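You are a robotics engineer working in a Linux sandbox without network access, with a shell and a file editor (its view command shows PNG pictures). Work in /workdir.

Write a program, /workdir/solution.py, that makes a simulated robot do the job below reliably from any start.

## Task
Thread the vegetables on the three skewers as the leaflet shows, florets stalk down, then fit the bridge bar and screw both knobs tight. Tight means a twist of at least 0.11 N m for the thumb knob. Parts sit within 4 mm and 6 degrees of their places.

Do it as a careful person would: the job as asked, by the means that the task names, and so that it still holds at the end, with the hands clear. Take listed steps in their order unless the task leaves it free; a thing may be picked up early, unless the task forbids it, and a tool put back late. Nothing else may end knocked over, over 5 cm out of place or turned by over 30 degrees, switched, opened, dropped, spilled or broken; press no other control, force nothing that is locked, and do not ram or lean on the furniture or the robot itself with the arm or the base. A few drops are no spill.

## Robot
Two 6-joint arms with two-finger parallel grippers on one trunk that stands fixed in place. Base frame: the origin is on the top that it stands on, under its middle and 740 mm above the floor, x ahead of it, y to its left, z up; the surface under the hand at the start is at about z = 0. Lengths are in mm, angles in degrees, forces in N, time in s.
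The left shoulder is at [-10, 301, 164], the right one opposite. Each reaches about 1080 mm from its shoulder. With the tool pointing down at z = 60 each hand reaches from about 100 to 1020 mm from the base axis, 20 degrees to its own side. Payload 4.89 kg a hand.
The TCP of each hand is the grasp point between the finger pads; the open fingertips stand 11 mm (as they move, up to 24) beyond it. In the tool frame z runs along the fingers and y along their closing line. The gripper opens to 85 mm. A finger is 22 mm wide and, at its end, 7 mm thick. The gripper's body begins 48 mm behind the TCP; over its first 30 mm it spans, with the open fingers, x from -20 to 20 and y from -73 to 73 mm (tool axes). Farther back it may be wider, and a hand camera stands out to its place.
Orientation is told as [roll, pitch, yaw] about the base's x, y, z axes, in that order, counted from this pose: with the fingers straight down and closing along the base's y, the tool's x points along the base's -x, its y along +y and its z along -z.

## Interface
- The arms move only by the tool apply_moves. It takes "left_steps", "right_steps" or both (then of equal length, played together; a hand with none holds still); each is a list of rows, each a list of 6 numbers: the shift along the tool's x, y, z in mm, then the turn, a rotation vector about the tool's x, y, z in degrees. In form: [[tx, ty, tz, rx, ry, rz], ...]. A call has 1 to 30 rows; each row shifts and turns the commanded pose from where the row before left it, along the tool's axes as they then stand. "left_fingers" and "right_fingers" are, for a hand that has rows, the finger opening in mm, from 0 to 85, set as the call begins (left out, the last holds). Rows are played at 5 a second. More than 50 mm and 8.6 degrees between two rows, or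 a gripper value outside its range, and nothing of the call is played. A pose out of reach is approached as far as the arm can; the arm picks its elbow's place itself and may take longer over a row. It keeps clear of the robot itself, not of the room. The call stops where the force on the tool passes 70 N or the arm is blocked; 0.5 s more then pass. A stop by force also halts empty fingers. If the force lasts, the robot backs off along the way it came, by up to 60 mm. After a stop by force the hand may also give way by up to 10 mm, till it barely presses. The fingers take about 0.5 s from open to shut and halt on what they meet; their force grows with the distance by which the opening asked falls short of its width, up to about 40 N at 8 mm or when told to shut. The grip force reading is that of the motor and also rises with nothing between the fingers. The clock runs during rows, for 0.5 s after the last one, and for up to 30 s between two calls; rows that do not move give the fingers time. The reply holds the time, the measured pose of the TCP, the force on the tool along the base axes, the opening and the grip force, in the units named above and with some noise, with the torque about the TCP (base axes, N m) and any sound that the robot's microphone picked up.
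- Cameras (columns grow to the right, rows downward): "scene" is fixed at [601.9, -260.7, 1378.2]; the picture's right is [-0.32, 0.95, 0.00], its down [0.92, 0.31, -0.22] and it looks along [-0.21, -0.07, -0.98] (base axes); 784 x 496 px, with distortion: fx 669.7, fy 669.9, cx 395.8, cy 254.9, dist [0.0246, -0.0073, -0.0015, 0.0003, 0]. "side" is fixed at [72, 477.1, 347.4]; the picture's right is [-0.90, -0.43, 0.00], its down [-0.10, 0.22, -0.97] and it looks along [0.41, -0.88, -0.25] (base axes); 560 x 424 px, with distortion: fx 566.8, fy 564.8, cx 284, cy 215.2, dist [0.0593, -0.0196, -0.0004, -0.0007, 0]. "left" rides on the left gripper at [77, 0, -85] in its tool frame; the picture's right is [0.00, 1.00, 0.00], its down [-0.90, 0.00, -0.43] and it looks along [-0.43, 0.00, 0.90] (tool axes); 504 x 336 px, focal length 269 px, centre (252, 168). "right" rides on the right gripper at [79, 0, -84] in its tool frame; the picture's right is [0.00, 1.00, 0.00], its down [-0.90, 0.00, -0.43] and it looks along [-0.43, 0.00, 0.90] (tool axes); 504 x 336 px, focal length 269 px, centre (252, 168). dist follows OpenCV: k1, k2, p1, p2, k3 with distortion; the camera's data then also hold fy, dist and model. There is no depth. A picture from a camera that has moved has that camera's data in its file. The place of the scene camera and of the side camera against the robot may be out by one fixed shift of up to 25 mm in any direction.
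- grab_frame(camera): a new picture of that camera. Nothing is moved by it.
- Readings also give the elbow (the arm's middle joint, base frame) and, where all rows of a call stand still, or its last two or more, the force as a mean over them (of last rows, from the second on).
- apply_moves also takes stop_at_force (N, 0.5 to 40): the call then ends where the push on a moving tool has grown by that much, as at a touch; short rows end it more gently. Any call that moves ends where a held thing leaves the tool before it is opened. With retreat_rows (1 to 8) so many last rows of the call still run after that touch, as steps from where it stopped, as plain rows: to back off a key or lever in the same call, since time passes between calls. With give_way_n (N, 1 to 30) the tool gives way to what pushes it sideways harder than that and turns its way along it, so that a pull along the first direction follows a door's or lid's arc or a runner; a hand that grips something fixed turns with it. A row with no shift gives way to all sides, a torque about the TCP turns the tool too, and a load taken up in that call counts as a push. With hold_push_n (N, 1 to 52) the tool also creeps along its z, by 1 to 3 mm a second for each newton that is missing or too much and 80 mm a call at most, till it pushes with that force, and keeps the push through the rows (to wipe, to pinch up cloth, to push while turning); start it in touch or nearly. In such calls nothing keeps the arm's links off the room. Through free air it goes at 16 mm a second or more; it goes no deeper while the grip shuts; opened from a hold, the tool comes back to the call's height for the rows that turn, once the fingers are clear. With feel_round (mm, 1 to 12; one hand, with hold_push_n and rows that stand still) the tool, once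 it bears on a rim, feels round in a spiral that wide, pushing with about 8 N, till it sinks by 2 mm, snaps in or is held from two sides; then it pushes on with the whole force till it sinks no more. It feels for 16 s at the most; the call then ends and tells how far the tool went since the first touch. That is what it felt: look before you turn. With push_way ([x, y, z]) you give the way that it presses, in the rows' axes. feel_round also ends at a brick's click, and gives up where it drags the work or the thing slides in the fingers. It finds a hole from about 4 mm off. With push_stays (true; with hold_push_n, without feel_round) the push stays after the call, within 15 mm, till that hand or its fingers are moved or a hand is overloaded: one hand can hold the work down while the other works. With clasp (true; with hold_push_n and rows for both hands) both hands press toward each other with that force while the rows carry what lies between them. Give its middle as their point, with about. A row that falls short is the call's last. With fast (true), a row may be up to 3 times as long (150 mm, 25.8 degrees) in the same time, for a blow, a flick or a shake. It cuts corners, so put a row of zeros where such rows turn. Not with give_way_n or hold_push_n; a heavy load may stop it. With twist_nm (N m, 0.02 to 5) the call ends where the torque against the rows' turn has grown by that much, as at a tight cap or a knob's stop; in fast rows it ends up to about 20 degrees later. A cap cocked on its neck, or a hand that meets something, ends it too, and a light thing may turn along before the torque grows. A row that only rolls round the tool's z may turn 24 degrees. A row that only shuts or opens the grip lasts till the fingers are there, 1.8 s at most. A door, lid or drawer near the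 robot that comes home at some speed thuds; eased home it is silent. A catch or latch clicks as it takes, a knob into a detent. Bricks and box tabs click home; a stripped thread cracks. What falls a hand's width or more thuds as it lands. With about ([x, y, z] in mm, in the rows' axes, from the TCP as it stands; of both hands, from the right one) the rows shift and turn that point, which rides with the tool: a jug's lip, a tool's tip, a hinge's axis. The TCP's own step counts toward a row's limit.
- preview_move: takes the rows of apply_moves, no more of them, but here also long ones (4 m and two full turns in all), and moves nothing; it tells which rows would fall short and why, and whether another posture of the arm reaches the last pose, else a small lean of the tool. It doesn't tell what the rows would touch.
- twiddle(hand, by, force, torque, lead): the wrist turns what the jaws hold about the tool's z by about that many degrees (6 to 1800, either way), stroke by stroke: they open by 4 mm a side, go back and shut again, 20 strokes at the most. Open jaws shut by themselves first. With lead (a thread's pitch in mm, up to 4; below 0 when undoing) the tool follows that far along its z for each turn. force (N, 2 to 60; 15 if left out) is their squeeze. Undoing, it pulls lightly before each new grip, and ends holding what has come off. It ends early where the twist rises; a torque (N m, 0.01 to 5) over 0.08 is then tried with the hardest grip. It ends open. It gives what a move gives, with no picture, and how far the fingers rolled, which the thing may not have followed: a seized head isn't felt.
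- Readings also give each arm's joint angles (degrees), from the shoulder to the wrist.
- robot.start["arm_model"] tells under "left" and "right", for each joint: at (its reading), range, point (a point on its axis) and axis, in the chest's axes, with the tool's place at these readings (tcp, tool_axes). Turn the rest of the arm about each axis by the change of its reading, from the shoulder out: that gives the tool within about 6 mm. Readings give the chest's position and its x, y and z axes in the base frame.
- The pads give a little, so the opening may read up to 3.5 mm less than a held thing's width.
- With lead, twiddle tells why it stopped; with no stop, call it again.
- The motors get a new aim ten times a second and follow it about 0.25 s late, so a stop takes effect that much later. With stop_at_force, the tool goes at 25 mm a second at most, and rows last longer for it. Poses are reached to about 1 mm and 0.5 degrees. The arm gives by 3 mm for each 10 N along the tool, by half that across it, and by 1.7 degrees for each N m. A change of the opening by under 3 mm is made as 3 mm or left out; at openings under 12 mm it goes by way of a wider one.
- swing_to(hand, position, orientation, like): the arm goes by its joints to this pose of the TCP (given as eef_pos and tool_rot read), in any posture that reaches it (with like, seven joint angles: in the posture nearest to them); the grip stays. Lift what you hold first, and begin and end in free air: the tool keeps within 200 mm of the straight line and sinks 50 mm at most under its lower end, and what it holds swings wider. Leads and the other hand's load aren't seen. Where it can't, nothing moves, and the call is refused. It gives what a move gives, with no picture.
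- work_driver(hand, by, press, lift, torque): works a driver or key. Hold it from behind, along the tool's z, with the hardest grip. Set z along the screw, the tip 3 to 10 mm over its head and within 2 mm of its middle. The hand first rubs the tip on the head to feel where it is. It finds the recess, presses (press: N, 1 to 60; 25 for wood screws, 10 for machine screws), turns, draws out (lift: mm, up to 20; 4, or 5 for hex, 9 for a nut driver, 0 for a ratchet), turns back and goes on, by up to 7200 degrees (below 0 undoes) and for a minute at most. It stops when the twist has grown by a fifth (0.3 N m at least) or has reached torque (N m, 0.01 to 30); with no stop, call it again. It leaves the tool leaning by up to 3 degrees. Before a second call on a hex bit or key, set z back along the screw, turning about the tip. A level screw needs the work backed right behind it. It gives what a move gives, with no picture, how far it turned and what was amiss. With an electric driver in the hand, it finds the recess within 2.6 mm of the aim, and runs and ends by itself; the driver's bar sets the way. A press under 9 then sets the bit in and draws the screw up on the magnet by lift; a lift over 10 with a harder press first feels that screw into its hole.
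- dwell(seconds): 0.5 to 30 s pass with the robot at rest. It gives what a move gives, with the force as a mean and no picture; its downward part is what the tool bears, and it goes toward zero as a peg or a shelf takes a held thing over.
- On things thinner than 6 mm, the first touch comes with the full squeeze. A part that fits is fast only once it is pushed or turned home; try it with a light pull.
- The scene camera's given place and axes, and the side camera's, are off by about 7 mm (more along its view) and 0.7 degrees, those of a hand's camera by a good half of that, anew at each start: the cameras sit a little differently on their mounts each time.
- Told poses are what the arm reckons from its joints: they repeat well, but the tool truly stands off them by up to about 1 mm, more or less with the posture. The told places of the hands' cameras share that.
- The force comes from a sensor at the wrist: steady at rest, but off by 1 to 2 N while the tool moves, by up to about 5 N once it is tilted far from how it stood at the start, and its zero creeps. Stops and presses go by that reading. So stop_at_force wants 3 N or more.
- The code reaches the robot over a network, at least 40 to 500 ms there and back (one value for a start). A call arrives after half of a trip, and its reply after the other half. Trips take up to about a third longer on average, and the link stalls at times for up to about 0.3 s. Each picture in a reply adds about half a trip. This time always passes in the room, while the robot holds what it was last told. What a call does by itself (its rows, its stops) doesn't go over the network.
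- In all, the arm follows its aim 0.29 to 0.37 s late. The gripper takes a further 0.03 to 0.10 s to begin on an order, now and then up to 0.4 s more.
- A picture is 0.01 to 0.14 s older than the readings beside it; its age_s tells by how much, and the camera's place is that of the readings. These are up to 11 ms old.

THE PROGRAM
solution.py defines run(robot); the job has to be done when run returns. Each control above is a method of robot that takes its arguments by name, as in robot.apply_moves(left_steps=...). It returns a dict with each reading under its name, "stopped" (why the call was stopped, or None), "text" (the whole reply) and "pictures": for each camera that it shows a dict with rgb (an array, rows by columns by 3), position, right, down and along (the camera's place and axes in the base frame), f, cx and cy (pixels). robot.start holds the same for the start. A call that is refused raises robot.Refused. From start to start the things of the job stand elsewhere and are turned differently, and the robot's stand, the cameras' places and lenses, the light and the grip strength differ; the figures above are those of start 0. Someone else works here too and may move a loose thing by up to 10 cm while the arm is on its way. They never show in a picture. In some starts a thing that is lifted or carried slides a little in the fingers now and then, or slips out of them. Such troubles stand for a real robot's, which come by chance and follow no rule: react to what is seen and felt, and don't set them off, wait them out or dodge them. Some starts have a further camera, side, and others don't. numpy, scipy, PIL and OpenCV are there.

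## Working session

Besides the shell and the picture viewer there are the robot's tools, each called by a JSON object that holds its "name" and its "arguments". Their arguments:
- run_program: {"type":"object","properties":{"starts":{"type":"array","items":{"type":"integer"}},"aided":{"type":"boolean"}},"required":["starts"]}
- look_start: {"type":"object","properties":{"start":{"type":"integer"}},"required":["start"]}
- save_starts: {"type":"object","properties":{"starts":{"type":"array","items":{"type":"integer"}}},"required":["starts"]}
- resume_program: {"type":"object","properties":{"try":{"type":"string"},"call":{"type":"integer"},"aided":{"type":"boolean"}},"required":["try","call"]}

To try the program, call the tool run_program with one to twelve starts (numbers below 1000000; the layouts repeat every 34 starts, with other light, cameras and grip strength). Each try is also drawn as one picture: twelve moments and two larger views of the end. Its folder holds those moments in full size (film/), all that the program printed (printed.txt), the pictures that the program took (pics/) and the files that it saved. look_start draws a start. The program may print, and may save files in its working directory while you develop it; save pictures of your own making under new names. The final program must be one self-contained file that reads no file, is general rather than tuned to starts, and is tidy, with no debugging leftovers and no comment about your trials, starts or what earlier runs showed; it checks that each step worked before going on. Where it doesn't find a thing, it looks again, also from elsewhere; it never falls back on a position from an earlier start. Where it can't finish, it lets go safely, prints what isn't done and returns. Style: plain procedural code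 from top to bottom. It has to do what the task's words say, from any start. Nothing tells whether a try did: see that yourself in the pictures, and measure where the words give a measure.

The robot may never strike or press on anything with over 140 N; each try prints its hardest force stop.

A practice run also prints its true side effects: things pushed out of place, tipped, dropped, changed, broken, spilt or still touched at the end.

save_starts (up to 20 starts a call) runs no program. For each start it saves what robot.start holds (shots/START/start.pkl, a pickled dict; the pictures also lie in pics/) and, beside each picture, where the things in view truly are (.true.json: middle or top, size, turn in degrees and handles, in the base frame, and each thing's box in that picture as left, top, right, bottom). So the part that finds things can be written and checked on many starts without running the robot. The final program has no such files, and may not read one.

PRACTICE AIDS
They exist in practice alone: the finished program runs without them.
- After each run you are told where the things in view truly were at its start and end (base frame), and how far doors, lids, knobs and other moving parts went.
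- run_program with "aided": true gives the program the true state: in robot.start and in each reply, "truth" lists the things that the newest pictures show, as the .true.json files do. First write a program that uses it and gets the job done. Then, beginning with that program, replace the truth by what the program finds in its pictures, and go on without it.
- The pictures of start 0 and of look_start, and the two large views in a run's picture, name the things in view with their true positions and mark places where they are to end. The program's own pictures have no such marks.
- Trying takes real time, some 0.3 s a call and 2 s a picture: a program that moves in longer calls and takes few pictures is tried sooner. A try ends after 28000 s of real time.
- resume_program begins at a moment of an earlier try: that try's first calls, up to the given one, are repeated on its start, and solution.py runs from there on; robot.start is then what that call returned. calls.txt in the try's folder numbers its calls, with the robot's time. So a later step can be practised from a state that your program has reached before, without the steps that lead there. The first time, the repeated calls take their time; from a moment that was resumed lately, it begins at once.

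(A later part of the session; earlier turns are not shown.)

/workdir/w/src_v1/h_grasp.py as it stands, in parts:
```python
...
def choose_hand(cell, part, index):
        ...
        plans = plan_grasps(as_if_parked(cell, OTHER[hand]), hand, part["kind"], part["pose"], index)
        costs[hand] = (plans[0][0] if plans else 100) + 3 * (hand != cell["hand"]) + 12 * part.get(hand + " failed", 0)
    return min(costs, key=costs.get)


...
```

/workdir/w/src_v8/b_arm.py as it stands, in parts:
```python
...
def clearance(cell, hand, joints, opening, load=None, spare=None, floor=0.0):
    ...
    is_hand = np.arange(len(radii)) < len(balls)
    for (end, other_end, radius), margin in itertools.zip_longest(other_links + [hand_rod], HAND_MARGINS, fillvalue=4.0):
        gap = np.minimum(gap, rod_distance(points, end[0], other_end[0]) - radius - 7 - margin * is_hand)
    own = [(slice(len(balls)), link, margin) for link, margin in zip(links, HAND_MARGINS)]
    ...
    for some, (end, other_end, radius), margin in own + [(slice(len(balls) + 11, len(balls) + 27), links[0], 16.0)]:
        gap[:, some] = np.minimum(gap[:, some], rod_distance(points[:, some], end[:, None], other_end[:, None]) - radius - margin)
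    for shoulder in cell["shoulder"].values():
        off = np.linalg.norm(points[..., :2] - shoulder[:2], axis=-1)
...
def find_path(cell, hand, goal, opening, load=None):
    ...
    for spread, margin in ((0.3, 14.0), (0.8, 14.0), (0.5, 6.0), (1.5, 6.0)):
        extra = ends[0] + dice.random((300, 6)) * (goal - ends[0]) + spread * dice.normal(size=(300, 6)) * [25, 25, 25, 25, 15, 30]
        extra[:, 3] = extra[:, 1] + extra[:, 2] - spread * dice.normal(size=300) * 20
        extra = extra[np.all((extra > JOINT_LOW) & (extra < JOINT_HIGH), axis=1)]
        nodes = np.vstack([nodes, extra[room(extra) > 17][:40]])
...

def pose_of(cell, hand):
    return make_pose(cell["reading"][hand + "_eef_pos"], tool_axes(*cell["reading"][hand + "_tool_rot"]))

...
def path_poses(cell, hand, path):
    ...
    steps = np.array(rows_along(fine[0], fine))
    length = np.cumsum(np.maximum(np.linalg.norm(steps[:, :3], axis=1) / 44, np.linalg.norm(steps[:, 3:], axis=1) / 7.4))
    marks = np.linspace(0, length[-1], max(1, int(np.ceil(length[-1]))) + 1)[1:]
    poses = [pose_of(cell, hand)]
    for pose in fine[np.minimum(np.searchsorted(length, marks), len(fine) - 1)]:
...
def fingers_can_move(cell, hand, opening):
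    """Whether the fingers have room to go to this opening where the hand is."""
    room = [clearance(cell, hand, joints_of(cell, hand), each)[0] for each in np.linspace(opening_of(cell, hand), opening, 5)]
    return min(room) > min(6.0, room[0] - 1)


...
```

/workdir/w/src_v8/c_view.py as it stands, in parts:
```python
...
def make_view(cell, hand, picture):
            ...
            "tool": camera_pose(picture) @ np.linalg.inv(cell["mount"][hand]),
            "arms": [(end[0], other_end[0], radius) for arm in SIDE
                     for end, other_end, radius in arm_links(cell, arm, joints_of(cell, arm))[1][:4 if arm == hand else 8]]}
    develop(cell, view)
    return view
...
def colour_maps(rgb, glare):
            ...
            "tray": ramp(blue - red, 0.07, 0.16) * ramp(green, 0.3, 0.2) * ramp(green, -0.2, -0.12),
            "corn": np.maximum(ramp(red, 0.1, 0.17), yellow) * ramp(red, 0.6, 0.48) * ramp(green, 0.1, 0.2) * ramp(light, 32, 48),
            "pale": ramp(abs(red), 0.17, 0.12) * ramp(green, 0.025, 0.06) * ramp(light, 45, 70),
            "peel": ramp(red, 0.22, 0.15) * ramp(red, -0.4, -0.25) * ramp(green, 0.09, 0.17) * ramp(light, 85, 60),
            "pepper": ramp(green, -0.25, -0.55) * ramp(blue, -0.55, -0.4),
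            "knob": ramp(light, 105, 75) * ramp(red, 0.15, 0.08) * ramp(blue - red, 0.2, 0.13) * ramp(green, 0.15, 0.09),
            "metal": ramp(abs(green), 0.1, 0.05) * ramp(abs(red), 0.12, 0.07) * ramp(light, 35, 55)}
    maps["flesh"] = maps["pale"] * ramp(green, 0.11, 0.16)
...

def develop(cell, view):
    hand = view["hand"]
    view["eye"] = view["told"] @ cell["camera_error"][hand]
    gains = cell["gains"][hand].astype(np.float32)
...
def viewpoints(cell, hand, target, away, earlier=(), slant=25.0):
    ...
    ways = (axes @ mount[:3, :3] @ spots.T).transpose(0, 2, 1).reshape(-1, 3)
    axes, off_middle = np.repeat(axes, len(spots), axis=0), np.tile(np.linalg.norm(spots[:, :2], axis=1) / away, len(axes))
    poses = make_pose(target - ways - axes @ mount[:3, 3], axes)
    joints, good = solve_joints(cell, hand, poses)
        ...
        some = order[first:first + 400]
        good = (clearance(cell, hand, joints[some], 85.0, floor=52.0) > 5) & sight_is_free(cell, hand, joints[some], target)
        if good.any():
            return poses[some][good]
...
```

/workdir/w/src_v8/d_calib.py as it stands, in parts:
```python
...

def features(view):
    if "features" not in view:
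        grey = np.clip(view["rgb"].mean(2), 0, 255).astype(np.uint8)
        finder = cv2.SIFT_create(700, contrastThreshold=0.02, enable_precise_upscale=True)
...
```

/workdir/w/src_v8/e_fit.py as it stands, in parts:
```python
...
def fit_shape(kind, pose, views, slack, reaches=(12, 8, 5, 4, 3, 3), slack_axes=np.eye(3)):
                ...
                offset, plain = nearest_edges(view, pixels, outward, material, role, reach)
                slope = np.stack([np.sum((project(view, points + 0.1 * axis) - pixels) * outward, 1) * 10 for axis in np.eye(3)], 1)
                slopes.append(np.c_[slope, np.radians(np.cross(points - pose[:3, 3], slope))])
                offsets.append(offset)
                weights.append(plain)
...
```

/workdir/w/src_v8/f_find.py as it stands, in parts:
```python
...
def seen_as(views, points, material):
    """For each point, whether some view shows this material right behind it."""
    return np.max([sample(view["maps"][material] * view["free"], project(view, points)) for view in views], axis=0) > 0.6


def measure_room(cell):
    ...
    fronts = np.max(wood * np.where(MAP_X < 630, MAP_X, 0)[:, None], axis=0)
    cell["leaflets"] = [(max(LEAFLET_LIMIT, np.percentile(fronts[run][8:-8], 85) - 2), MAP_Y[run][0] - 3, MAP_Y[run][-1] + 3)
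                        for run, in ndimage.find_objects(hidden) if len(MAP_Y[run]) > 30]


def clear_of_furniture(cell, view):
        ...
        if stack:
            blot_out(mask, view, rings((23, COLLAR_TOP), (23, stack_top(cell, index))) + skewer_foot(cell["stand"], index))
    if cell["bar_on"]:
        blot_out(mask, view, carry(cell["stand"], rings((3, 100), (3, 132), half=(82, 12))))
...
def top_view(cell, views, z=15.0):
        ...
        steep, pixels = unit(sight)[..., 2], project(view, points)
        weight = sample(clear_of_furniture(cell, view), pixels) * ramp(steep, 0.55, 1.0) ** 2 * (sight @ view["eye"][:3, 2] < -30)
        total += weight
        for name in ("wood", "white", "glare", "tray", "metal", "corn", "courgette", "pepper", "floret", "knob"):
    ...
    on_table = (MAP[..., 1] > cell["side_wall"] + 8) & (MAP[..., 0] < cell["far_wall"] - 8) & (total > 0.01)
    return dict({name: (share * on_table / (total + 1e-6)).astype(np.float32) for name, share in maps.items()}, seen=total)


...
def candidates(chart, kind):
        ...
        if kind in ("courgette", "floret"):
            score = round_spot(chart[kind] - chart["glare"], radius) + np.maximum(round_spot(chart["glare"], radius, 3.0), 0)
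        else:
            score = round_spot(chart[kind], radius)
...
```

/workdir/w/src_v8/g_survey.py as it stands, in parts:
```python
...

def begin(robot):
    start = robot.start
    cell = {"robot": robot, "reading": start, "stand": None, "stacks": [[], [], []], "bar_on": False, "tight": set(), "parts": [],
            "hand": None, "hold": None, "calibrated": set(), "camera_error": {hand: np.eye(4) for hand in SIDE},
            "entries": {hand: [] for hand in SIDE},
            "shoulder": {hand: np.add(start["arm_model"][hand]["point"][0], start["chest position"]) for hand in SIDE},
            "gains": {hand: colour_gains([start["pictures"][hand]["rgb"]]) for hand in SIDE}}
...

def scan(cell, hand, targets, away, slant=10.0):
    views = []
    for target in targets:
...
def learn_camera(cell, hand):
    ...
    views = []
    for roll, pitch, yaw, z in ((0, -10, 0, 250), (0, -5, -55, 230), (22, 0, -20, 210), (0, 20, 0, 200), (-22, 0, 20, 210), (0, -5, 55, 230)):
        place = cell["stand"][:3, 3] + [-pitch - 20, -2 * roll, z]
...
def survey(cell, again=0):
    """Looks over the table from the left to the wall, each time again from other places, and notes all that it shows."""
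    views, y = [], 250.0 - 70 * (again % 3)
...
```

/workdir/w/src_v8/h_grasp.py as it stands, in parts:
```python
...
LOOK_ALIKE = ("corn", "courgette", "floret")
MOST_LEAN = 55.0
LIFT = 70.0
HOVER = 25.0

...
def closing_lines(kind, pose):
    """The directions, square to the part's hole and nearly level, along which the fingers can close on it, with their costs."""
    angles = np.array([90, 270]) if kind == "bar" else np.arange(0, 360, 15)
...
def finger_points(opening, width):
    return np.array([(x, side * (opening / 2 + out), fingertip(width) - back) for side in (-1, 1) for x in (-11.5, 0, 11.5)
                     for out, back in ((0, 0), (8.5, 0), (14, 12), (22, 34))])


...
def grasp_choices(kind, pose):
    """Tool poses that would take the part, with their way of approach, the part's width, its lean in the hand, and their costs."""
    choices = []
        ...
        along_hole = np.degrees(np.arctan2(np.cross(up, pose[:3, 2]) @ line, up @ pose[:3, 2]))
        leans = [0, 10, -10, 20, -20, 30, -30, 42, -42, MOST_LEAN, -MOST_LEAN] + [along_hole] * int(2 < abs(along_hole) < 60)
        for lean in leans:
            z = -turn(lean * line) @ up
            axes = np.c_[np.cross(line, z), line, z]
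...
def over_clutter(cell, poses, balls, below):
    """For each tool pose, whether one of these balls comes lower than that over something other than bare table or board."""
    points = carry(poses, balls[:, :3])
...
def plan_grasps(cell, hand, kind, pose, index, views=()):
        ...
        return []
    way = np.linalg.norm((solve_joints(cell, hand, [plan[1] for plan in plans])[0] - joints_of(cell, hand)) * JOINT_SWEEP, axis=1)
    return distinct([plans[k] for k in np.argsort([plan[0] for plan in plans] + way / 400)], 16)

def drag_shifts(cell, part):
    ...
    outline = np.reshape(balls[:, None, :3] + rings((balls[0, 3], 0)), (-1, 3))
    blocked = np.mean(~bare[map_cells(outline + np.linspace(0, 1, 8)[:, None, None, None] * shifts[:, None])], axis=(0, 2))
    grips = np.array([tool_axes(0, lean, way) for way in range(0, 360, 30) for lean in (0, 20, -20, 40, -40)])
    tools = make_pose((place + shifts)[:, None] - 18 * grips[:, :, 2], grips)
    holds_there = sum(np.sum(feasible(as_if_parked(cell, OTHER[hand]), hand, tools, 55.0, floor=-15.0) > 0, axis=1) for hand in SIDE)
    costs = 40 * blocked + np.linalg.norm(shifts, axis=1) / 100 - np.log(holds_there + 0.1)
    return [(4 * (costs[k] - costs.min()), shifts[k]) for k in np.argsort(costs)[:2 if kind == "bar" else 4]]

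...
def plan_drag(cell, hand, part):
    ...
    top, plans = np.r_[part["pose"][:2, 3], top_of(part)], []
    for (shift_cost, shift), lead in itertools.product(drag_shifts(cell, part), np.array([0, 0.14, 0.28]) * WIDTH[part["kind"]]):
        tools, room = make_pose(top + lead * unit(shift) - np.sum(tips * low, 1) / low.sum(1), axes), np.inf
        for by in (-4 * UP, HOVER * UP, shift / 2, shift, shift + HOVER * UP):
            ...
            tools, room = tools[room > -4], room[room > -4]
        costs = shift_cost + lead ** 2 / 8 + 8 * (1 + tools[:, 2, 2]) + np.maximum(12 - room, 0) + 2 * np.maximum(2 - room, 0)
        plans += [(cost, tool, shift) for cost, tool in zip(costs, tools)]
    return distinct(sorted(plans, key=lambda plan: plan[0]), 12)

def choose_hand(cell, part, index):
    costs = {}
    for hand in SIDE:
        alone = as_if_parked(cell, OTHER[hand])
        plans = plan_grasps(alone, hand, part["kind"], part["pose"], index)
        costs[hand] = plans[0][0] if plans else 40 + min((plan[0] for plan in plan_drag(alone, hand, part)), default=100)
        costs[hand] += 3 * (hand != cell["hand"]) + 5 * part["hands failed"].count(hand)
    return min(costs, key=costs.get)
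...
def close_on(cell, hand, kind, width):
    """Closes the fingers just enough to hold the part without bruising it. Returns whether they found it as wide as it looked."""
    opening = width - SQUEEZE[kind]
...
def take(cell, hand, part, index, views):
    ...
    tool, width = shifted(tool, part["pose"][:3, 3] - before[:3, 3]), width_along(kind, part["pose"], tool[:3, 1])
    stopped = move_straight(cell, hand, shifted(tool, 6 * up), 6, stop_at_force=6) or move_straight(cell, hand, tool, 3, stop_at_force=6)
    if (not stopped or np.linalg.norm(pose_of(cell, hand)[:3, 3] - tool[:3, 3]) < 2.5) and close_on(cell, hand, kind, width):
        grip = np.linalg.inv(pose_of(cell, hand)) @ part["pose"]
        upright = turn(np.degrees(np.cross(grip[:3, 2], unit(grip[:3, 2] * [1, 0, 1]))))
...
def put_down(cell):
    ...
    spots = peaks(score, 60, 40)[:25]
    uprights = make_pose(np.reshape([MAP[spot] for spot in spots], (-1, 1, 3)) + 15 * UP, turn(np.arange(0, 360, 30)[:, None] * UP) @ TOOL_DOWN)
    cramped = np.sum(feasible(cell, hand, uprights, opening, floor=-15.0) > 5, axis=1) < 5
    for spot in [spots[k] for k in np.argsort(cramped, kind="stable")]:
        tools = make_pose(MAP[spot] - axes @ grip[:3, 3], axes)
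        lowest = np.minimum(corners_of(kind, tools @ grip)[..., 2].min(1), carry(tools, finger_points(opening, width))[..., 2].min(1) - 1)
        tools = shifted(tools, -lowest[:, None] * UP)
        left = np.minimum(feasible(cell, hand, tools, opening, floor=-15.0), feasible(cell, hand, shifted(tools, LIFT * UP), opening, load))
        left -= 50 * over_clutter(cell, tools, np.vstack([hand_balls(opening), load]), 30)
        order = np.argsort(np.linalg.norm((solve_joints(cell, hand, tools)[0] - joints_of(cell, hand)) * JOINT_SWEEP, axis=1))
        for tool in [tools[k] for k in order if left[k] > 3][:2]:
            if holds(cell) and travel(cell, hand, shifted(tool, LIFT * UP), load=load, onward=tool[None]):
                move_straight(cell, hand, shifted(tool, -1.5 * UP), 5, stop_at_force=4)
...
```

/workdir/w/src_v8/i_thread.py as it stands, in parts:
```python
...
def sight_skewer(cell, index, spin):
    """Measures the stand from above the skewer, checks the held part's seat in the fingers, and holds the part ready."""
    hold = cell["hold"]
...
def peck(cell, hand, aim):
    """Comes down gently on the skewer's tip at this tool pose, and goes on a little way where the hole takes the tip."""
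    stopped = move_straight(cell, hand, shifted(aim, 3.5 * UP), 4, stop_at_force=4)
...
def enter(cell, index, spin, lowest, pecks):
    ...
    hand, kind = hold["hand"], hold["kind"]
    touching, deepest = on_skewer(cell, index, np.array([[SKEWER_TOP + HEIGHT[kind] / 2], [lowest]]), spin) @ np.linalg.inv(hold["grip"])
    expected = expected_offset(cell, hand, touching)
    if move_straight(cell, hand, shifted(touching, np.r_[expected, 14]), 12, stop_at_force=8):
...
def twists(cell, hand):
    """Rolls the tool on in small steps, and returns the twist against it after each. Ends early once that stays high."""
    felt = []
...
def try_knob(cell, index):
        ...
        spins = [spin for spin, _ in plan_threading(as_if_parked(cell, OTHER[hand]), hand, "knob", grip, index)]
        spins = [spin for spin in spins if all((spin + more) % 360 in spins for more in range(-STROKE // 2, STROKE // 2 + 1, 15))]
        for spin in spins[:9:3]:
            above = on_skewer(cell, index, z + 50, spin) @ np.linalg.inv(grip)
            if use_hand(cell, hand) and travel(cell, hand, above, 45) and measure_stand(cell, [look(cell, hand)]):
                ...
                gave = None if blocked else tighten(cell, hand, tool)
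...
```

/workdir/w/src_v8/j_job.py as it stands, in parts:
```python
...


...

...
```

```bash
cd /workdir; cat > w/e1.py <<'E'
from ed import *
edit('src/b_arm.py')
rep('''    for (end, other_end, radius), margin in itertools.zip_longest(other_links + [hand_rod], HAND_MARGINS, fillvalue=4.0):
''','''    others = itertools.zip_longest(other_links + [hand_rod], HAND_MARGINS, fillvalue=4.0)
    for (end, other_end, radius), margin in others:
''')
rep('''        gap[:, some] = np.minimum(gap[:, some], rod_distance(points[:, some], end[:, None], other_end[:, None]) - radius - margin)
''','''        off = rod_distance(points[:, some], end[:, None], other_end[:, None])
        gap[:, some] = np.minimum(gap[:, some], off - radius - margin)
''')
rep('''        extra = ends[0] + dice.random((300, 6)) * (goal - ends[0]) + spread * dice.normal(size=(300, 6)) * [25, 25, 25, 25, 15, 30]
''','''        extra = ends[0] + dice.random((300, 6)) * (goal - ends[0])
        extra += spread * dice.normal(size=(300, 6)) * [25, 25, 25, 25, 15, 30]
''')
rep('''    length = np.cumsum(np.maximum(np.linalg.norm(steps[:, :3], axis=1) / 44, np.linalg.norm(steps[:, 3:], axis=1) / 7.4))
''','''    length = np.cumsum(np.maximum(np.linalg.norm(steps[:, :3], axis=1) / 44,
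                                  np.linalg.norm(steps[:, 3:], axis=1) / 7.4))
''')
rep('''    room = [clearance(cell, hand, joints_of(cell, hand), each)[0] for each in np.linspace(opening_of(cell, hand), opening, 5)]
''','''    room = [clearance(cell, hand, joints_of(cell, hand), each)[0]
            for each in np.linspace(opening_of(cell, hand), opening, 5)]
''')
edit('src/c_view.py')
rep('''            "arms": [(end[0], other_end[0], radius) for arm in SIDE
                     for end, other_end, radius in arm_links(cell, arm, joints_of(cell, arm))[1][:4 if arm == hand else 8]]}
''','''            "arms": [(end[0], other_end[0], radius) for arm in SIDE for end, other_end, radius
                     in arm_links(cell, arm, joints_of(cell, arm))[1][:4 if arm == hand else 8]]}
''')
rep('''            "corn": np.maximum(ramp(red, 0.1, 0.17), yellow) * ramp(red, 0.6, 0.48) * ramp(green, 0.1, 0.2) * ramp(light, 32, 48),
''','''            "corn": (np.maximum(ramp(red, 0.1, 0.17), yellow) * ramp(red, 0.6, 0.48)
                     * ramp(green, 0.1, 0.2) * ramp(light, 32, 48)),
''')
rep('''            "knob": ramp(light, 105, 75) * ramp(red, 0.15, 0.08) * ramp(blue - red, 0.2, 0.13) * ramp(green, 0.15, 0.09),
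''','''            "knob": (ramp(light, 105, 75) * ramp(red, 0.15, 0.08)
                     * ramp(blue - red, 0.2, 0.13) * ramp(green, 0.15, 0.09)),
''')
rep('''    axes, off_middle = np.repeat(axes, len(spots), axis=0), np.tile(np.linalg.norm(spots[:, :2], axis=1) / away, len(axes))
''','''    off_middle = np.tile(np.linalg.norm(spots[:, :2], axis=1) / away, len(axes))
    axes = np.repeat(axes, len(spots), axis=0)
''')
rep('''        good = (clearance(cell, hand, joints[some], 85.0, floor=52.0) > 5) & sight_is_free(cell, hand, joints[some], target)
''','''        good = ((clearance(cell, hand, joints[some], 85.0, floor=52.0) > 5)
                & sight_is_free(cell, hand, joints[some], target))
''')
rep('''def develop(cell, view):
''','''def develop(cell, view):
    """Works out all that a view holds from its raw picture, by what is known of the camera by now."""
''')
edit('src/d_calib.py')
rep('''def features(view):
''','''def features(view):
    """The view's plain spots: their pixels and their looks."""
''')
edit('src/e_fit.py')
rep('''                slope = np.stack([np.sum((project(view, points + 0.1 * axis) - pixels) * outward, 1) * 10 for axis in np.eye(3)], 1)
''','''                slope = np.stack([np.sum((project(view, points + 0.1 * axis) - pixels) * outward, 1) * 10
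                                  for axis in np.eye(3)], 1)
''')
edit('src/f_find.py')
rep('''    return np.max([sample(view["maps"][material] * view["free"], project(view, points)) for view in views], axis=0) > 0.6
''','''    shares = [sample(view["maps"][material] * view["free"], project(view, points)) for view in views]
    return np.max(shares, axis=0) > 0.6
''')
rep('''    cell["leaflets"] = [(max(LEAFLET_LIMIT, np.percentile(fronts[run][8:-8], 85) - 2), MAP_Y[run][0] - 3, MAP_Y[run][-1] + 3)
                        for run, in ndimage.find_objects(hidden) if len(MAP_Y[run]) > 30]
''','''    cell["leaflets"] = [(max(LEAFLET_LIMIT, np.percentile(fronts[strip][8:-8], 85) - 2),
                         MAP_Y[strip][0] - 3, MAP_Y[strip][-1] + 3)
                        for strip, in ndimage.find_objects(hidden) if len(MAP_Y[strip]) > 30]
''')
rep('''            blot_out(mask, view, rings((23, COLLAR_TOP), (23, stack_top(cell, index))) + skewer_foot(cell["stand"], index))
''','''            column = rings((23, COLLAR_TOP), (23, stack_top(cell, index)))
            blot_out(mask, view, column + skewer_foot(cell["stand"], index))
''')
rep('''        weight = sample(clear_of_furniture(cell, view), pixels) * ramp(steep, 0.55, 1.0) ** 2 * (sight @ view["eye"][:3, 2] < -30)
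''','''        in_front = sight @ view["eye"][:3, 2] < -30
        weight = sample(clear_of_furniture(cell, view), pixels) * ramp(steep, 0.55, 1.0) ** 2 * in_front
''')
rep('''    return dict({name: (share * on_table / (total + 1e-6)).astype(np.float32) for name, share in maps.items()}, seen=total)
''','''    shares = {name: (share * on_table / (total + 1e-6)).astype(np.float32) for name, share in maps.items()}
    return dict(shares, seen=total)
''')
rep('''            score = round_spot(chart[kind] - chart["glare"], radius) + np.maximum(round_spot(chart["glare"], radius, 3.0), 0)
''','''            score = (round_spot(chart[kind] - chart["glare"], radius)
                     + np.maximum(round_spot(chart["glare"], radius, 3.0), 0))
''')
edit('src/g_survey.py')
rep('''def begin(robot):
''','''CALIBRATION_POSES = ((0, -10, 0, 250), (0, -5, -55, 230), (22, 0, -20, 210),
                     (0, 20, 0, 200), (-22, 0, 20, 210), (0, -5, 55, 230))


def begin(robot):
    """The record of all that is known of the robot, the room and the job, as at the start."""
''')
rep('''    cell = {"robot": robot, "reading": start, "stand": None, "stacks": [[], [], []], "bar_on": False, "tight": set(), "parts": [],
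            "hand": None, "hold": None, "calibrated": set(), "camera_error": {hand: np.eye(4) for hand in SIDE},
            "entries": {hand: [] for hand in SIDE},
''','''    cell = {"robot": robot, "reading": start, "hand": None, "hold": None, "parts": [],
            "stand": None, "stacks": [[], [], []], "bar_on": False, "tight": set(),
            "calibrated": set(), "camera_error": {hand: np.eye(4) for hand in SIDE},
            "entries": {hand: [] for hand in SIDE},
''')
rep('''in ((0, -10, 0, 250), (0, -5, -55, 230), (22, 0, -20, 210), (0, 20, 0, 200), (-22, 0, 20, 210), (0, -5, 55, 230)):''','''in CALIBRATION_POSES:''')
rep('''"""Looks over the table from the left to the wall, each time again from other places, and notes all that it shows."""''','''"""Looks over the table from the left to the wall, each time from other places, and notes all that it shows."""''')
rep('''def scan(cell, hand, targets, away, slant=10.0):
''','''def scan(cell, hand, targets, away, slant):
    """Views of those of these places that the hand can get a look at."""
''')
edit('src/h_grasp.py')
rep('''"""The directions, square to the part's hole and nearly level, along which the fingers can close on it, with their costs."""''','''"""The lines, square to the part's hole and nearly level, along which the fingers can close, with their costs."""''')
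rep('''    return np.array([(x, side * (opening / 2 + out), fingertip(width) - back) for side in (-1, 1) for x in (-11.5, 0, 11.5)
                     for out, back in''','''    return np.array([(x, side * (opening / 2 + out), fingertip(width) - back)
                     for side in (-1, 1) for x in (-11.5, 0, 11.5)
                     for out, back in''')
rep('''"""Tool poses that would take the part, with their way of approach, the part's width, its lean in the hand, and their costs."""''','''"""Tool poses that would take the part, with their way of approach, its width and lean in the hand, and costs."""''')
rep('''        leans = [0, 10, -10, 20, -20, 30, -30, 42, -42, MOST_LEAN, -MOST_LEAN] + [along_hole] * int(2 < abs(along_hole) < 60)
        for lean in leans:
''','''        for lean in LEANS + [along_hole] * int(2 < abs(along_hole) < 60):
''')
rep('''MOST_LEAN = 55.0
''','''MOST_LEAN = 55.0
LEANS = [0, 10, -10, 20, -20, 30, -30, 42, -42, MOST_LEAN, -MOST_LEAN]
''')
rep('''"""For each tool pose, whether one of these balls comes lower than that over something other than bare table or board."""''','''"""For each tool pose, whether one of these balls comes lower than that over anything but bare table or board."""''')
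rep('''    way = np.linalg.norm((solve_joints(cell, hand, [plan[1] for plan in plans])[0] - joints_of(cell, hand)) * JOINT_SWEEP, axis=1)
''','''    way = way_to(cell, hand, [plan[1] for plan in plans])
''')
rep('''        order = np.argsort(np.linalg.norm((solve_joints(cell, hand, tools)[0] - joints_of(cell, hand)) * JOINT_SWEEP, axis=1))
        for tool in [tools[k] for k in order if left[k] > 3][:2]:
''','''        for tool in [tools[k] for k in np.argsort(way_to(cell, hand, tools)) if left[k] > 3][:2]:
''')
rep('''    blocked = np.mean(~bare[map_cells(outline + np.linspace(0, 1, 8)[:, None, None, None] * shifts[:, None])], axis=(0, 2))
''','''    swept = outline + np.linspace(0, 1, 8)[:, None, None, None] * shifts[:, None]
    blocked = np.mean(~bare[map_cells(swept)], axis=(0, 2))
''')
rep('''floor=-15.0) > 0, axis=1) for hand in SIDE)
''','''floor=-15.0) > 0, axis=1)
                      for hand in SIDE)
''')
rep('''    for (shift_cost, shift), lead in itertools.product(drag_shifts(cell, part), np.array([0, 0.14, 0.28]) * WIDTH[part["kind"]]):
''','''    leads = np.array([0, 0.14, 0.28]) * WIDTH[part["kind"]]
    for (shift_cost, shift), lead in itertools.product(drag_shifts(cell, part), leads):
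''')
rep('''        costs = shift_cost + lead ** 2 / 8 + 8 * (1 + tools[:, 2, 2]) + np.maximum(12 - room, 0) + 2 * np.maximum(2 - room, 0)
''','''        costs = (shift_cost + lead ** 2 / 8 + 8 * (1 + tools[:, 2, 2])
                 + np.maximum(12 - room, 0) + 2 * np.maximum(2 - room, 0))
''')
rep('''def choose_hand(cell, part, index):
''','''def choose_hand(cell, part, index):
    """The hand that can best take the part, or else drag it; the one at work is preferred, one that failed is not."""
''')
rep('''        costs[hand] = plans[0][0] if plans else 40 + min((plan[0] for plan in plan_drag(alone, hand, part)), default=100)
''','''        costs[hand] = (plans[0][0] if plans
                       else 40 + min((plan[0] for plan in plan_drag(alone, hand, part)), default=100))
''')
rep('''"""Closes the fingers just enough to hold the part without bruising it. Returns whether they found it as wide as it looked."""''','''"""Closes the fingers just enough to hold the part unbruised. Returns whether it is as wide as it looked."""''')
rep('''    stopped = move_straight(cell, hand, shifted(tool, 6 * up), 6, stop_at_force=6) or move_straight(cell, hand, tool, 3, stop_at_force=6)
    if (not stopped or np.linalg.norm(pose_of(cell, hand)[:3, 3] - tool[:3, 3]) < 2.5) and close_on(cell, hand, kind, width):
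''','''    stopped = (move_straight(cell, hand, shifted(tool, 6 * up), 6, stop_at_force=6)
               or move_straight(cell, hand, tool, 3, stop_at_force=6))
    arrived = not stopped or np.linalg.norm(pose_of(cell, hand)[:3, 3] - tool[:3, 3]) < 2.5
    if arrived and close_on(cell, hand, kind, width):
''')
rep('''(-1, 1, 3)) + 15 * UP, turn(np.arange''','''(-1, 1, 3)) + 15 * UP,
                         turn(np.arange''')
rep('''        lowest = np.minimum(corners_of(kind, tools @ grip)[..., 2].min(1), carry(''','''        lowest = np.minimum(corners_of(kind, tools @ grip)[..., 2].min(1),
                            carry(''')
rep('''        left = np.minimum(feasible(cell, hand, tools, opening, floor=-15.0), feasible(''','''        left = np.minimum(feasible(cell, hand, tools, opening, floor=-15.0),
                          feasible(''')
edit('src/b_arm.py')
rep('''def pose_of(cell, hand):
''','''def way_to(cell, hand, poses):
    """About how far the arm has to sweep to each of these tool poses."""
    return np.linalg.norm((solve_joints(cell, hand, poses)[0] - joints_of(cell, hand)) * JOINT_SWEEP, axis=1)


def pose_of(cell, hand):
''')
edit('src/i_thread.py')
rep('''"""Measures the stand from above the skewer, checks the held part's seat in the fingers, and holds the part ready."""''','''"""Measures the stand from above the skewer, checks the part's seat in the fingers, and holds the part ready."""''')
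rep('''"""Comes down gently on the skewer's tip at this tool pose, and goes on a little way where the hole takes the tip."""''','''"""Comes down gently on the skewer's tip at this tool pose, and goes on a little where the hole takes the tip."""''')
rep('''    touching, deepest = on_skewer(cell, index, np.array([[SKEWER_TOP + HEIGHT[kind] / 2], [lowest]]), spin) @ np.linalg.inv(hold["grip"])
''','''    heights = np.array([[SKEWER_TOP + HEIGHT[kind] / 2], [lowest]])
    touching, deepest = on_skewer(cell, index, heights, spin) @ np.linalg.inv(hold["grip"])
''')
rep('''"""Rolls the tool on in small steps, and returns the twist against it after each. Ends early once that stays high."""''','''"""Rolls the tool on in small steps, and returns the twist against it after each. Ends once that stays high."""''')
rep('''        spins = [spin for spin in spins if all((spin + more) % 360 in spins for more in range(-STROKE // 2, STROKE // 2 + 1, 15))]
''','''        spins = [spin for spin in spins
                 if all((spin + more) % 360 in spins for more in range(-STROKE // 2, STROKE // 2 + 1, 15))]
''')
rep('''                blocked = move_straight(cell, hand, shifted(tool, 30 * UP)) or move_straight(cell, hand, tool, 4, stop_at_force=5)
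''','''                blocked = (move_straight(cell, hand, shifted(tool, 30 * UP))
                           or move_straight(cell, hand, tool, 4, stop_at_force=5))
''')
edit('src/j_job.py')
rep('''    parts = [part for part in cell["parts"] if part["kind"] == kind and len(part["hands failed"]) <= search + 4 * part["sure"]]
    return min(parts, default=None,
               key=lambda part: doubt(cell, part["pose"], part["score"] + part["sure"]) + 200 * len(part["hands failed"]))
''','''    parts = [part for part in cell["parts"]
             if part["kind"] == kind and len(part["hands failed"]) <= search + 4 * part["sure"]]
    return min(parts, default=None, key=lambda part: (doubt(cell, part["pose"], part["score"] + part["sure"])
                                                      + 200 * len(part["hands failed"])))
''')
rep('''        if views is None or tilt(part["pose"]) < 5 and part["kind"] != "pepper" or choose_hand(cell, part, index) == hand:
''','''        as_planned = tilt(part["pose"]) < 5 and part["kind"] != "pepper"
        if views is None or as_planned or choose_hand(cell, part, index) == hand:
''')
sub('def run(robot):',None,'''def run(robot):
    """Does the job, takes the hands clear, and tells what isn't done."""
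    cell = begin(robot)
    try:
        do_job(cell)
    except (robot.Refused, ValueError) as trouble:
        print(f"Stopped early: {trouble}")
    stand_back(cell)
    undone = [f"{kind} in layer {number + 1} of the {SKEWERS[index]} skewer" for number, layer in enumerate(LAYERS)
              for index, kind in enumerate(layer) if len(cell["stacks"][index]) <= number]
    undone += ["bridge bar"] * (not cell["bar_on"])
    undone += [f"{SKEWERS[index]} knob" for index in (0, 2) if index not in cell["tight"]]
    print("Not done: " + ", ".join(undone) if undone else "Done: all threaded, the bar is on and both knobs are tight.")
''')
E
(cd w; python e1.py); sh w/build.sh final; awk 'length>120{print FNR": "$0}' solution.py; python - <<'E'
import re
s=open('/workdir/solution.py').read()
print([m.start() for m in re.finditer(r'\n\n\n\n',s)], [l for l in s.split('\n') if l!=l.rstrip()], s[-120:].encode()[-20:])
print([s[m.start()-30:m.end()+30] for m in re.finditer(r'[^\n]\n\n?(def |# ---)',s) if '# ---' not in s[m.start()-90:m.start()]][:5])
import ast,builtins
t=ast.parse(s);glob={n.name for n in t.body if isinstance(n,ast.FunctionDef)}|{x.id for n in t.body if isinstance(n,ast.Assign) for x in ast.walk(n) if isinstance(x,ast.Name) and isinstance(x.ctx,ast.Store)}|{'np','cv2','itertools','ndimage','optimize','csgraph','Rotation'}|set(dir(builtins))
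for n in t.body:
    if isinstance(n,ast.FunctionDef):
        loc={x.id for x in ast.walk(n) if isinstance(x,ast.Name) and isinstance(x.ctx,ast.Store)}|{x.arg for x in ast.walk(n) if isinstance(x,ast.arg)}|{x.name for x in ast.walk(n) if isinstance(x,(ast.FunctionDef,ast.ExceptHandler))}
        bad={x.id for x in ast.walk(n) if isinstance(x,ast.Name)}-loc-glob
        if bad: print(n.name,bad)
E
grep -n "scan(" solution.py; ls shots | tr '\n' ' '; ls shots/$(ls shots | head -1) shots/$(ls shots | head -1)/pics
```

```text
1747 solution.py
[] [] b' knobs are tight.")\n'
['hand\'s camera sits on its mount\n\ndef features(view):\n    """The vie', 'pe to its edges in the pictures\n\ndef rings(*levels, x=0.0, half=(0.']
1026:def scan(cell, hand, targets, away, slant):
1059:            row = scan(cell, hand, [(x, y, 0) for x in columns], 330 if again else 400, 20 if again else 10)
0 1 10 11 12 13 14 15 16 17 18 19 2 20 21 22 23 24 25 26 27 28 29 3 30 31 32 33 4 5 6 7 8 9 shots/0:
pics
start.pkl

shots/0/pics:
000_left.json
000_left.png
000_left.true.json
000_right.json
000_right.png
000_right.true.json
000_scene.json
000_scene.png
000_scene.true.json
000_side.json
000_side.png
000_side.true.json
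```

```bash
cd /workdir; cat > w/t_same.py <<'E'
import pickle,copy,numpy as np,sys
def mod(f): g={};exec(compile(open(f).read(),f,'exec'),g);return g
out=[]
for f in('w/final_before_tidy.py','solution.py'):
    g=mod(f);D=pickle.load(open('runs/043_start52/views.pkl','rb'));cell=D['cell'];V=D['views'];o=[]
    cell.update(stacks=[['corn'],[],[]],bar_on=False,hand='right')
    sv=[v for v in V[:24] if v['tag']=='survey']
    for v in sv: g['develop'](cell,v)
    cell['survey']=sv;g['measure_room'](cell);o.append(np.array(cell['leaflets']))
    ch=cell['chart']=g['top_view'](cell,sv);o+=list(ch.values());cell['parts']=[];g['note_parts'](cell,ch,g['HEIGHT'])
    for k in g['HEIGHT']:
        p=g['next_part'](cell,k,0);o.append(p['pose']);o.append(g['measure_part'](k,p['pose'],sv[2:5])[0])
        h=g['choose_hand'](cell,p,1);c=g['as_if_parked'](cell,g['OTHER'][h])
        o.append(np.array([x[0] for x in g['plan_grasps'](c,h,k,p['pose'],1,sv[:2])]));o.append(np.array([x[0] for x in g['plan_drag'](c,h,p)]))
        vp=g['viewpoints'](c,h,p['pose'][:3,3],185);o.append(vp)
        path=g['find_path'](c,h,g['solve_joints'](c,h,vp[-1])[0][0],85.);o.append(np.array(path));o.append(g['path_poses'](c,h,path));o.append(np.array(g['fingers_can_move'](c,h,20)))
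    calls=[]
    g.update(holds=lambda c:True,travel=lambda c,h,p,*a,**k:calls.append(p) or len(calls)>3,play=lambda *a,**k:None)
    cell['hold']=dict(hand='right',kind='bar',grip=g['plain_grip']('bar',10),width=22);g['put_down'](cell);o.append(np.array(calls))
    out.append(o)
print(len(out[0]),all(a.shape==b.shape and np.allclose(a,b) for a,b in zip(*out)),out[1][-1].shape)
E
python w/t_same.py
cat > w/t1.py <<'E'
from t_det import *
ims=[]
for r in ['043_start42','043_start43','043_start45','043_start50','043_start52','043_start53']:
    cell,V,D=ld(r);front,lo,hi=min(cell['leaflets'],key=lambda l:abs((l[1]+l[2])/2-cell['stand'][1,3]))
    t=[t for v in V for t in v['all'] or [] if t['name'].startswith('leaf')]
    t=min(t,key=lambda t:abs(t['centre'][1]-cell['stand'][1,3]));a=np.radians(t['yaw']);x=np.array([np.cos(a),np.sin(a),0]);b=np.array([-np.sin(a),np.cos(a),0])
    up=0.45*b+0.89*UP;P=make_pose(t['centre'],np.c_[x,-up,np.cross(x,-up)])
    def q(v):
        develop(cell,v);G=carry(P,np.array([[u,w,0.] for u in np.linspace(-200,200,7) for w in np.linspace(-140,140,7)]))
        s=sample(v['free'],project(v,G)).mean()**3*abs(unit(v['eye'][:3,3]-P[:3,3])@P[:3,2])/np.linalg.norm(v['eye'][:3,3]-P[:3,3]);[v.pop(k) for k in('maps','tone')];return s
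    v=max(V[:40],key=q);ims.append(ortho(v,P,(-220,220),(-155,155),k=1))
cv2.imwrite('w/a.png',np.vstack([np.hstack(ims[:3]),np.hstack(ims[3:])]))
E
python w/t1.py
```

```text
61 True (4, 4, 4)Traceback (most recent call last):
  File "/workdir/w/t1.py", line 5, in <module>
    t=[t for v in V for t in v['all'] or [] if t['name'].startswith('leaf')]
                             ~^^^^^^^
KeyError: 'all'
```

View /workdir/w/a.png

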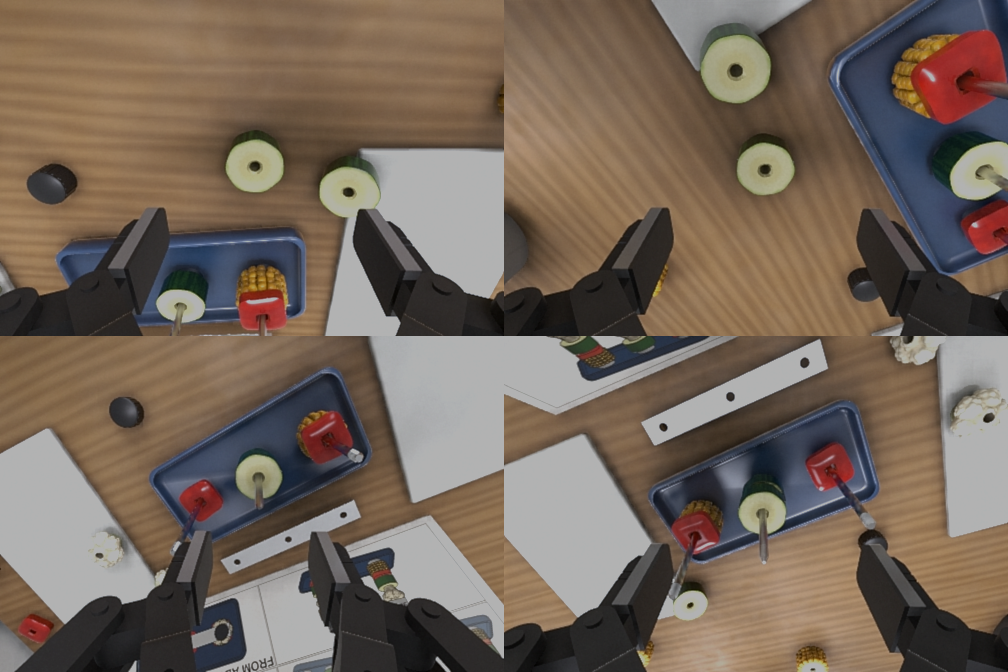

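```bash
cd /workdir; sed -i "s/v\['all'\] or/v.get('all') or/" w/t1.py; python w/t1.py
```

```text
Traceback (most recent call last):
  File "/workdir/w/t1.py", line 6, in <module>
    t=min(t,key=lambda t:abs(t['centre'][1]-cell['stand'][1,3]));a=np.radians(t['yaw']);x=np.array([np.cos(a),np.sin(a),0]);b=np.array([-np.sin(a),np.cos(a),0])
ValueError: min() iterable argument is empty
```

View /workdir/w/a.png

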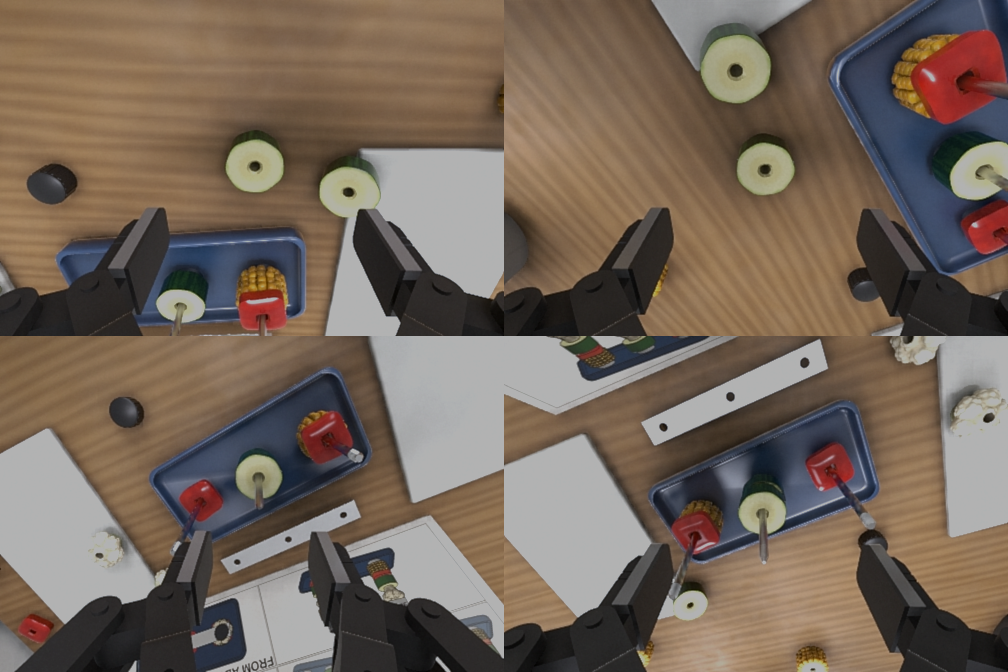

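```bash
cd /workdir; cat > w/t1.py <<'E'
from t_det import *
ims=[]
for r in ['043_start42','043_start43','043_start45','043_start50','043_start52','043_start53']:
    cell,V,D=ld(r);front,lo,hi=min(cell['leaflets'],key=lambda l:abs((l[1]+l[2])/2-cell['stand'][1,3]))
    x=np.array([0,-1.,0]);up=np.array([.45,0,.89]);P=make_pose([front+68,cell['stand'][1,3],133],np.c_[x,-up,np.cross(x,-up)])
    def q(v):
        develop(cell,v);G=carry(P,np.array([[u,w,0.] for u in np.linspace(-200,200,7) for w in np.linspace(-140,140,7)]))
        s=sample(v['free'],project(v,G)).mean()**3*abs(unit(v['eye'][:3,3]-P[:3,3])@P[:3,2])/np.linalg.norm(v['eye'][:3,3]-P[:3,3]);[v.pop(k) for k in('maps','tone')];return s
    v=max(V[:60],key=q);ims.append(ortho(v,P,(-240,240),(-165,165),k=1))
cv2.imwrite('w/b.png',np.vstack([np.hstack(ims[:3]),np.hstack(ims[3:])]))
E
python w/t1.py && echo ok
```

```text
ok
```

View /workdir/w/b.png

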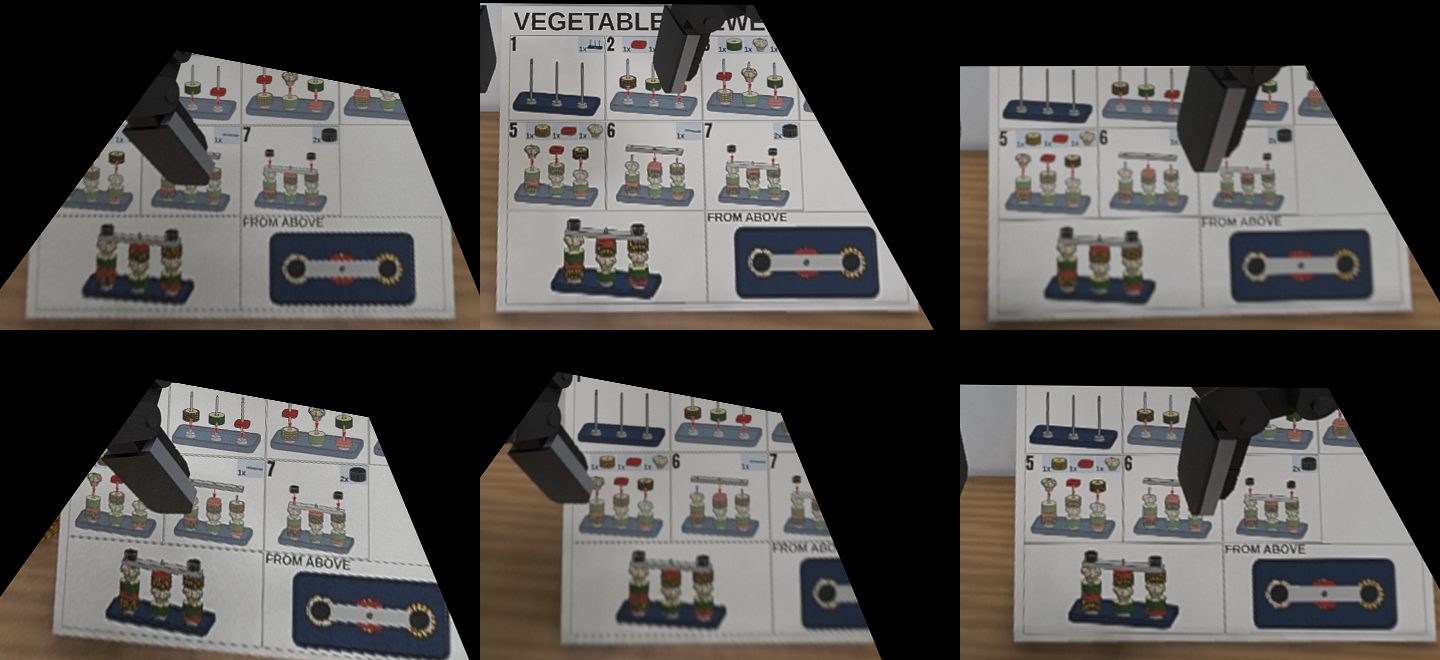

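```bash
cd /workdir; sh w/build.sh final; cp solution.py w/final_1.py; md5sum solution.py; grep -nE "open\(|pickle|truth|print\(" solution.py | cut -c1-120
```

```text
1747 solution.py
82ff9624be2c62cb16552712cfa5b1a2  solution.py
1741:        print(f"Stopped early: {trouble}")
1747:    print("Not done: " + ", ".join(undone) if undone else "Done: all threaded, the bar is on and both knobs are tig
```

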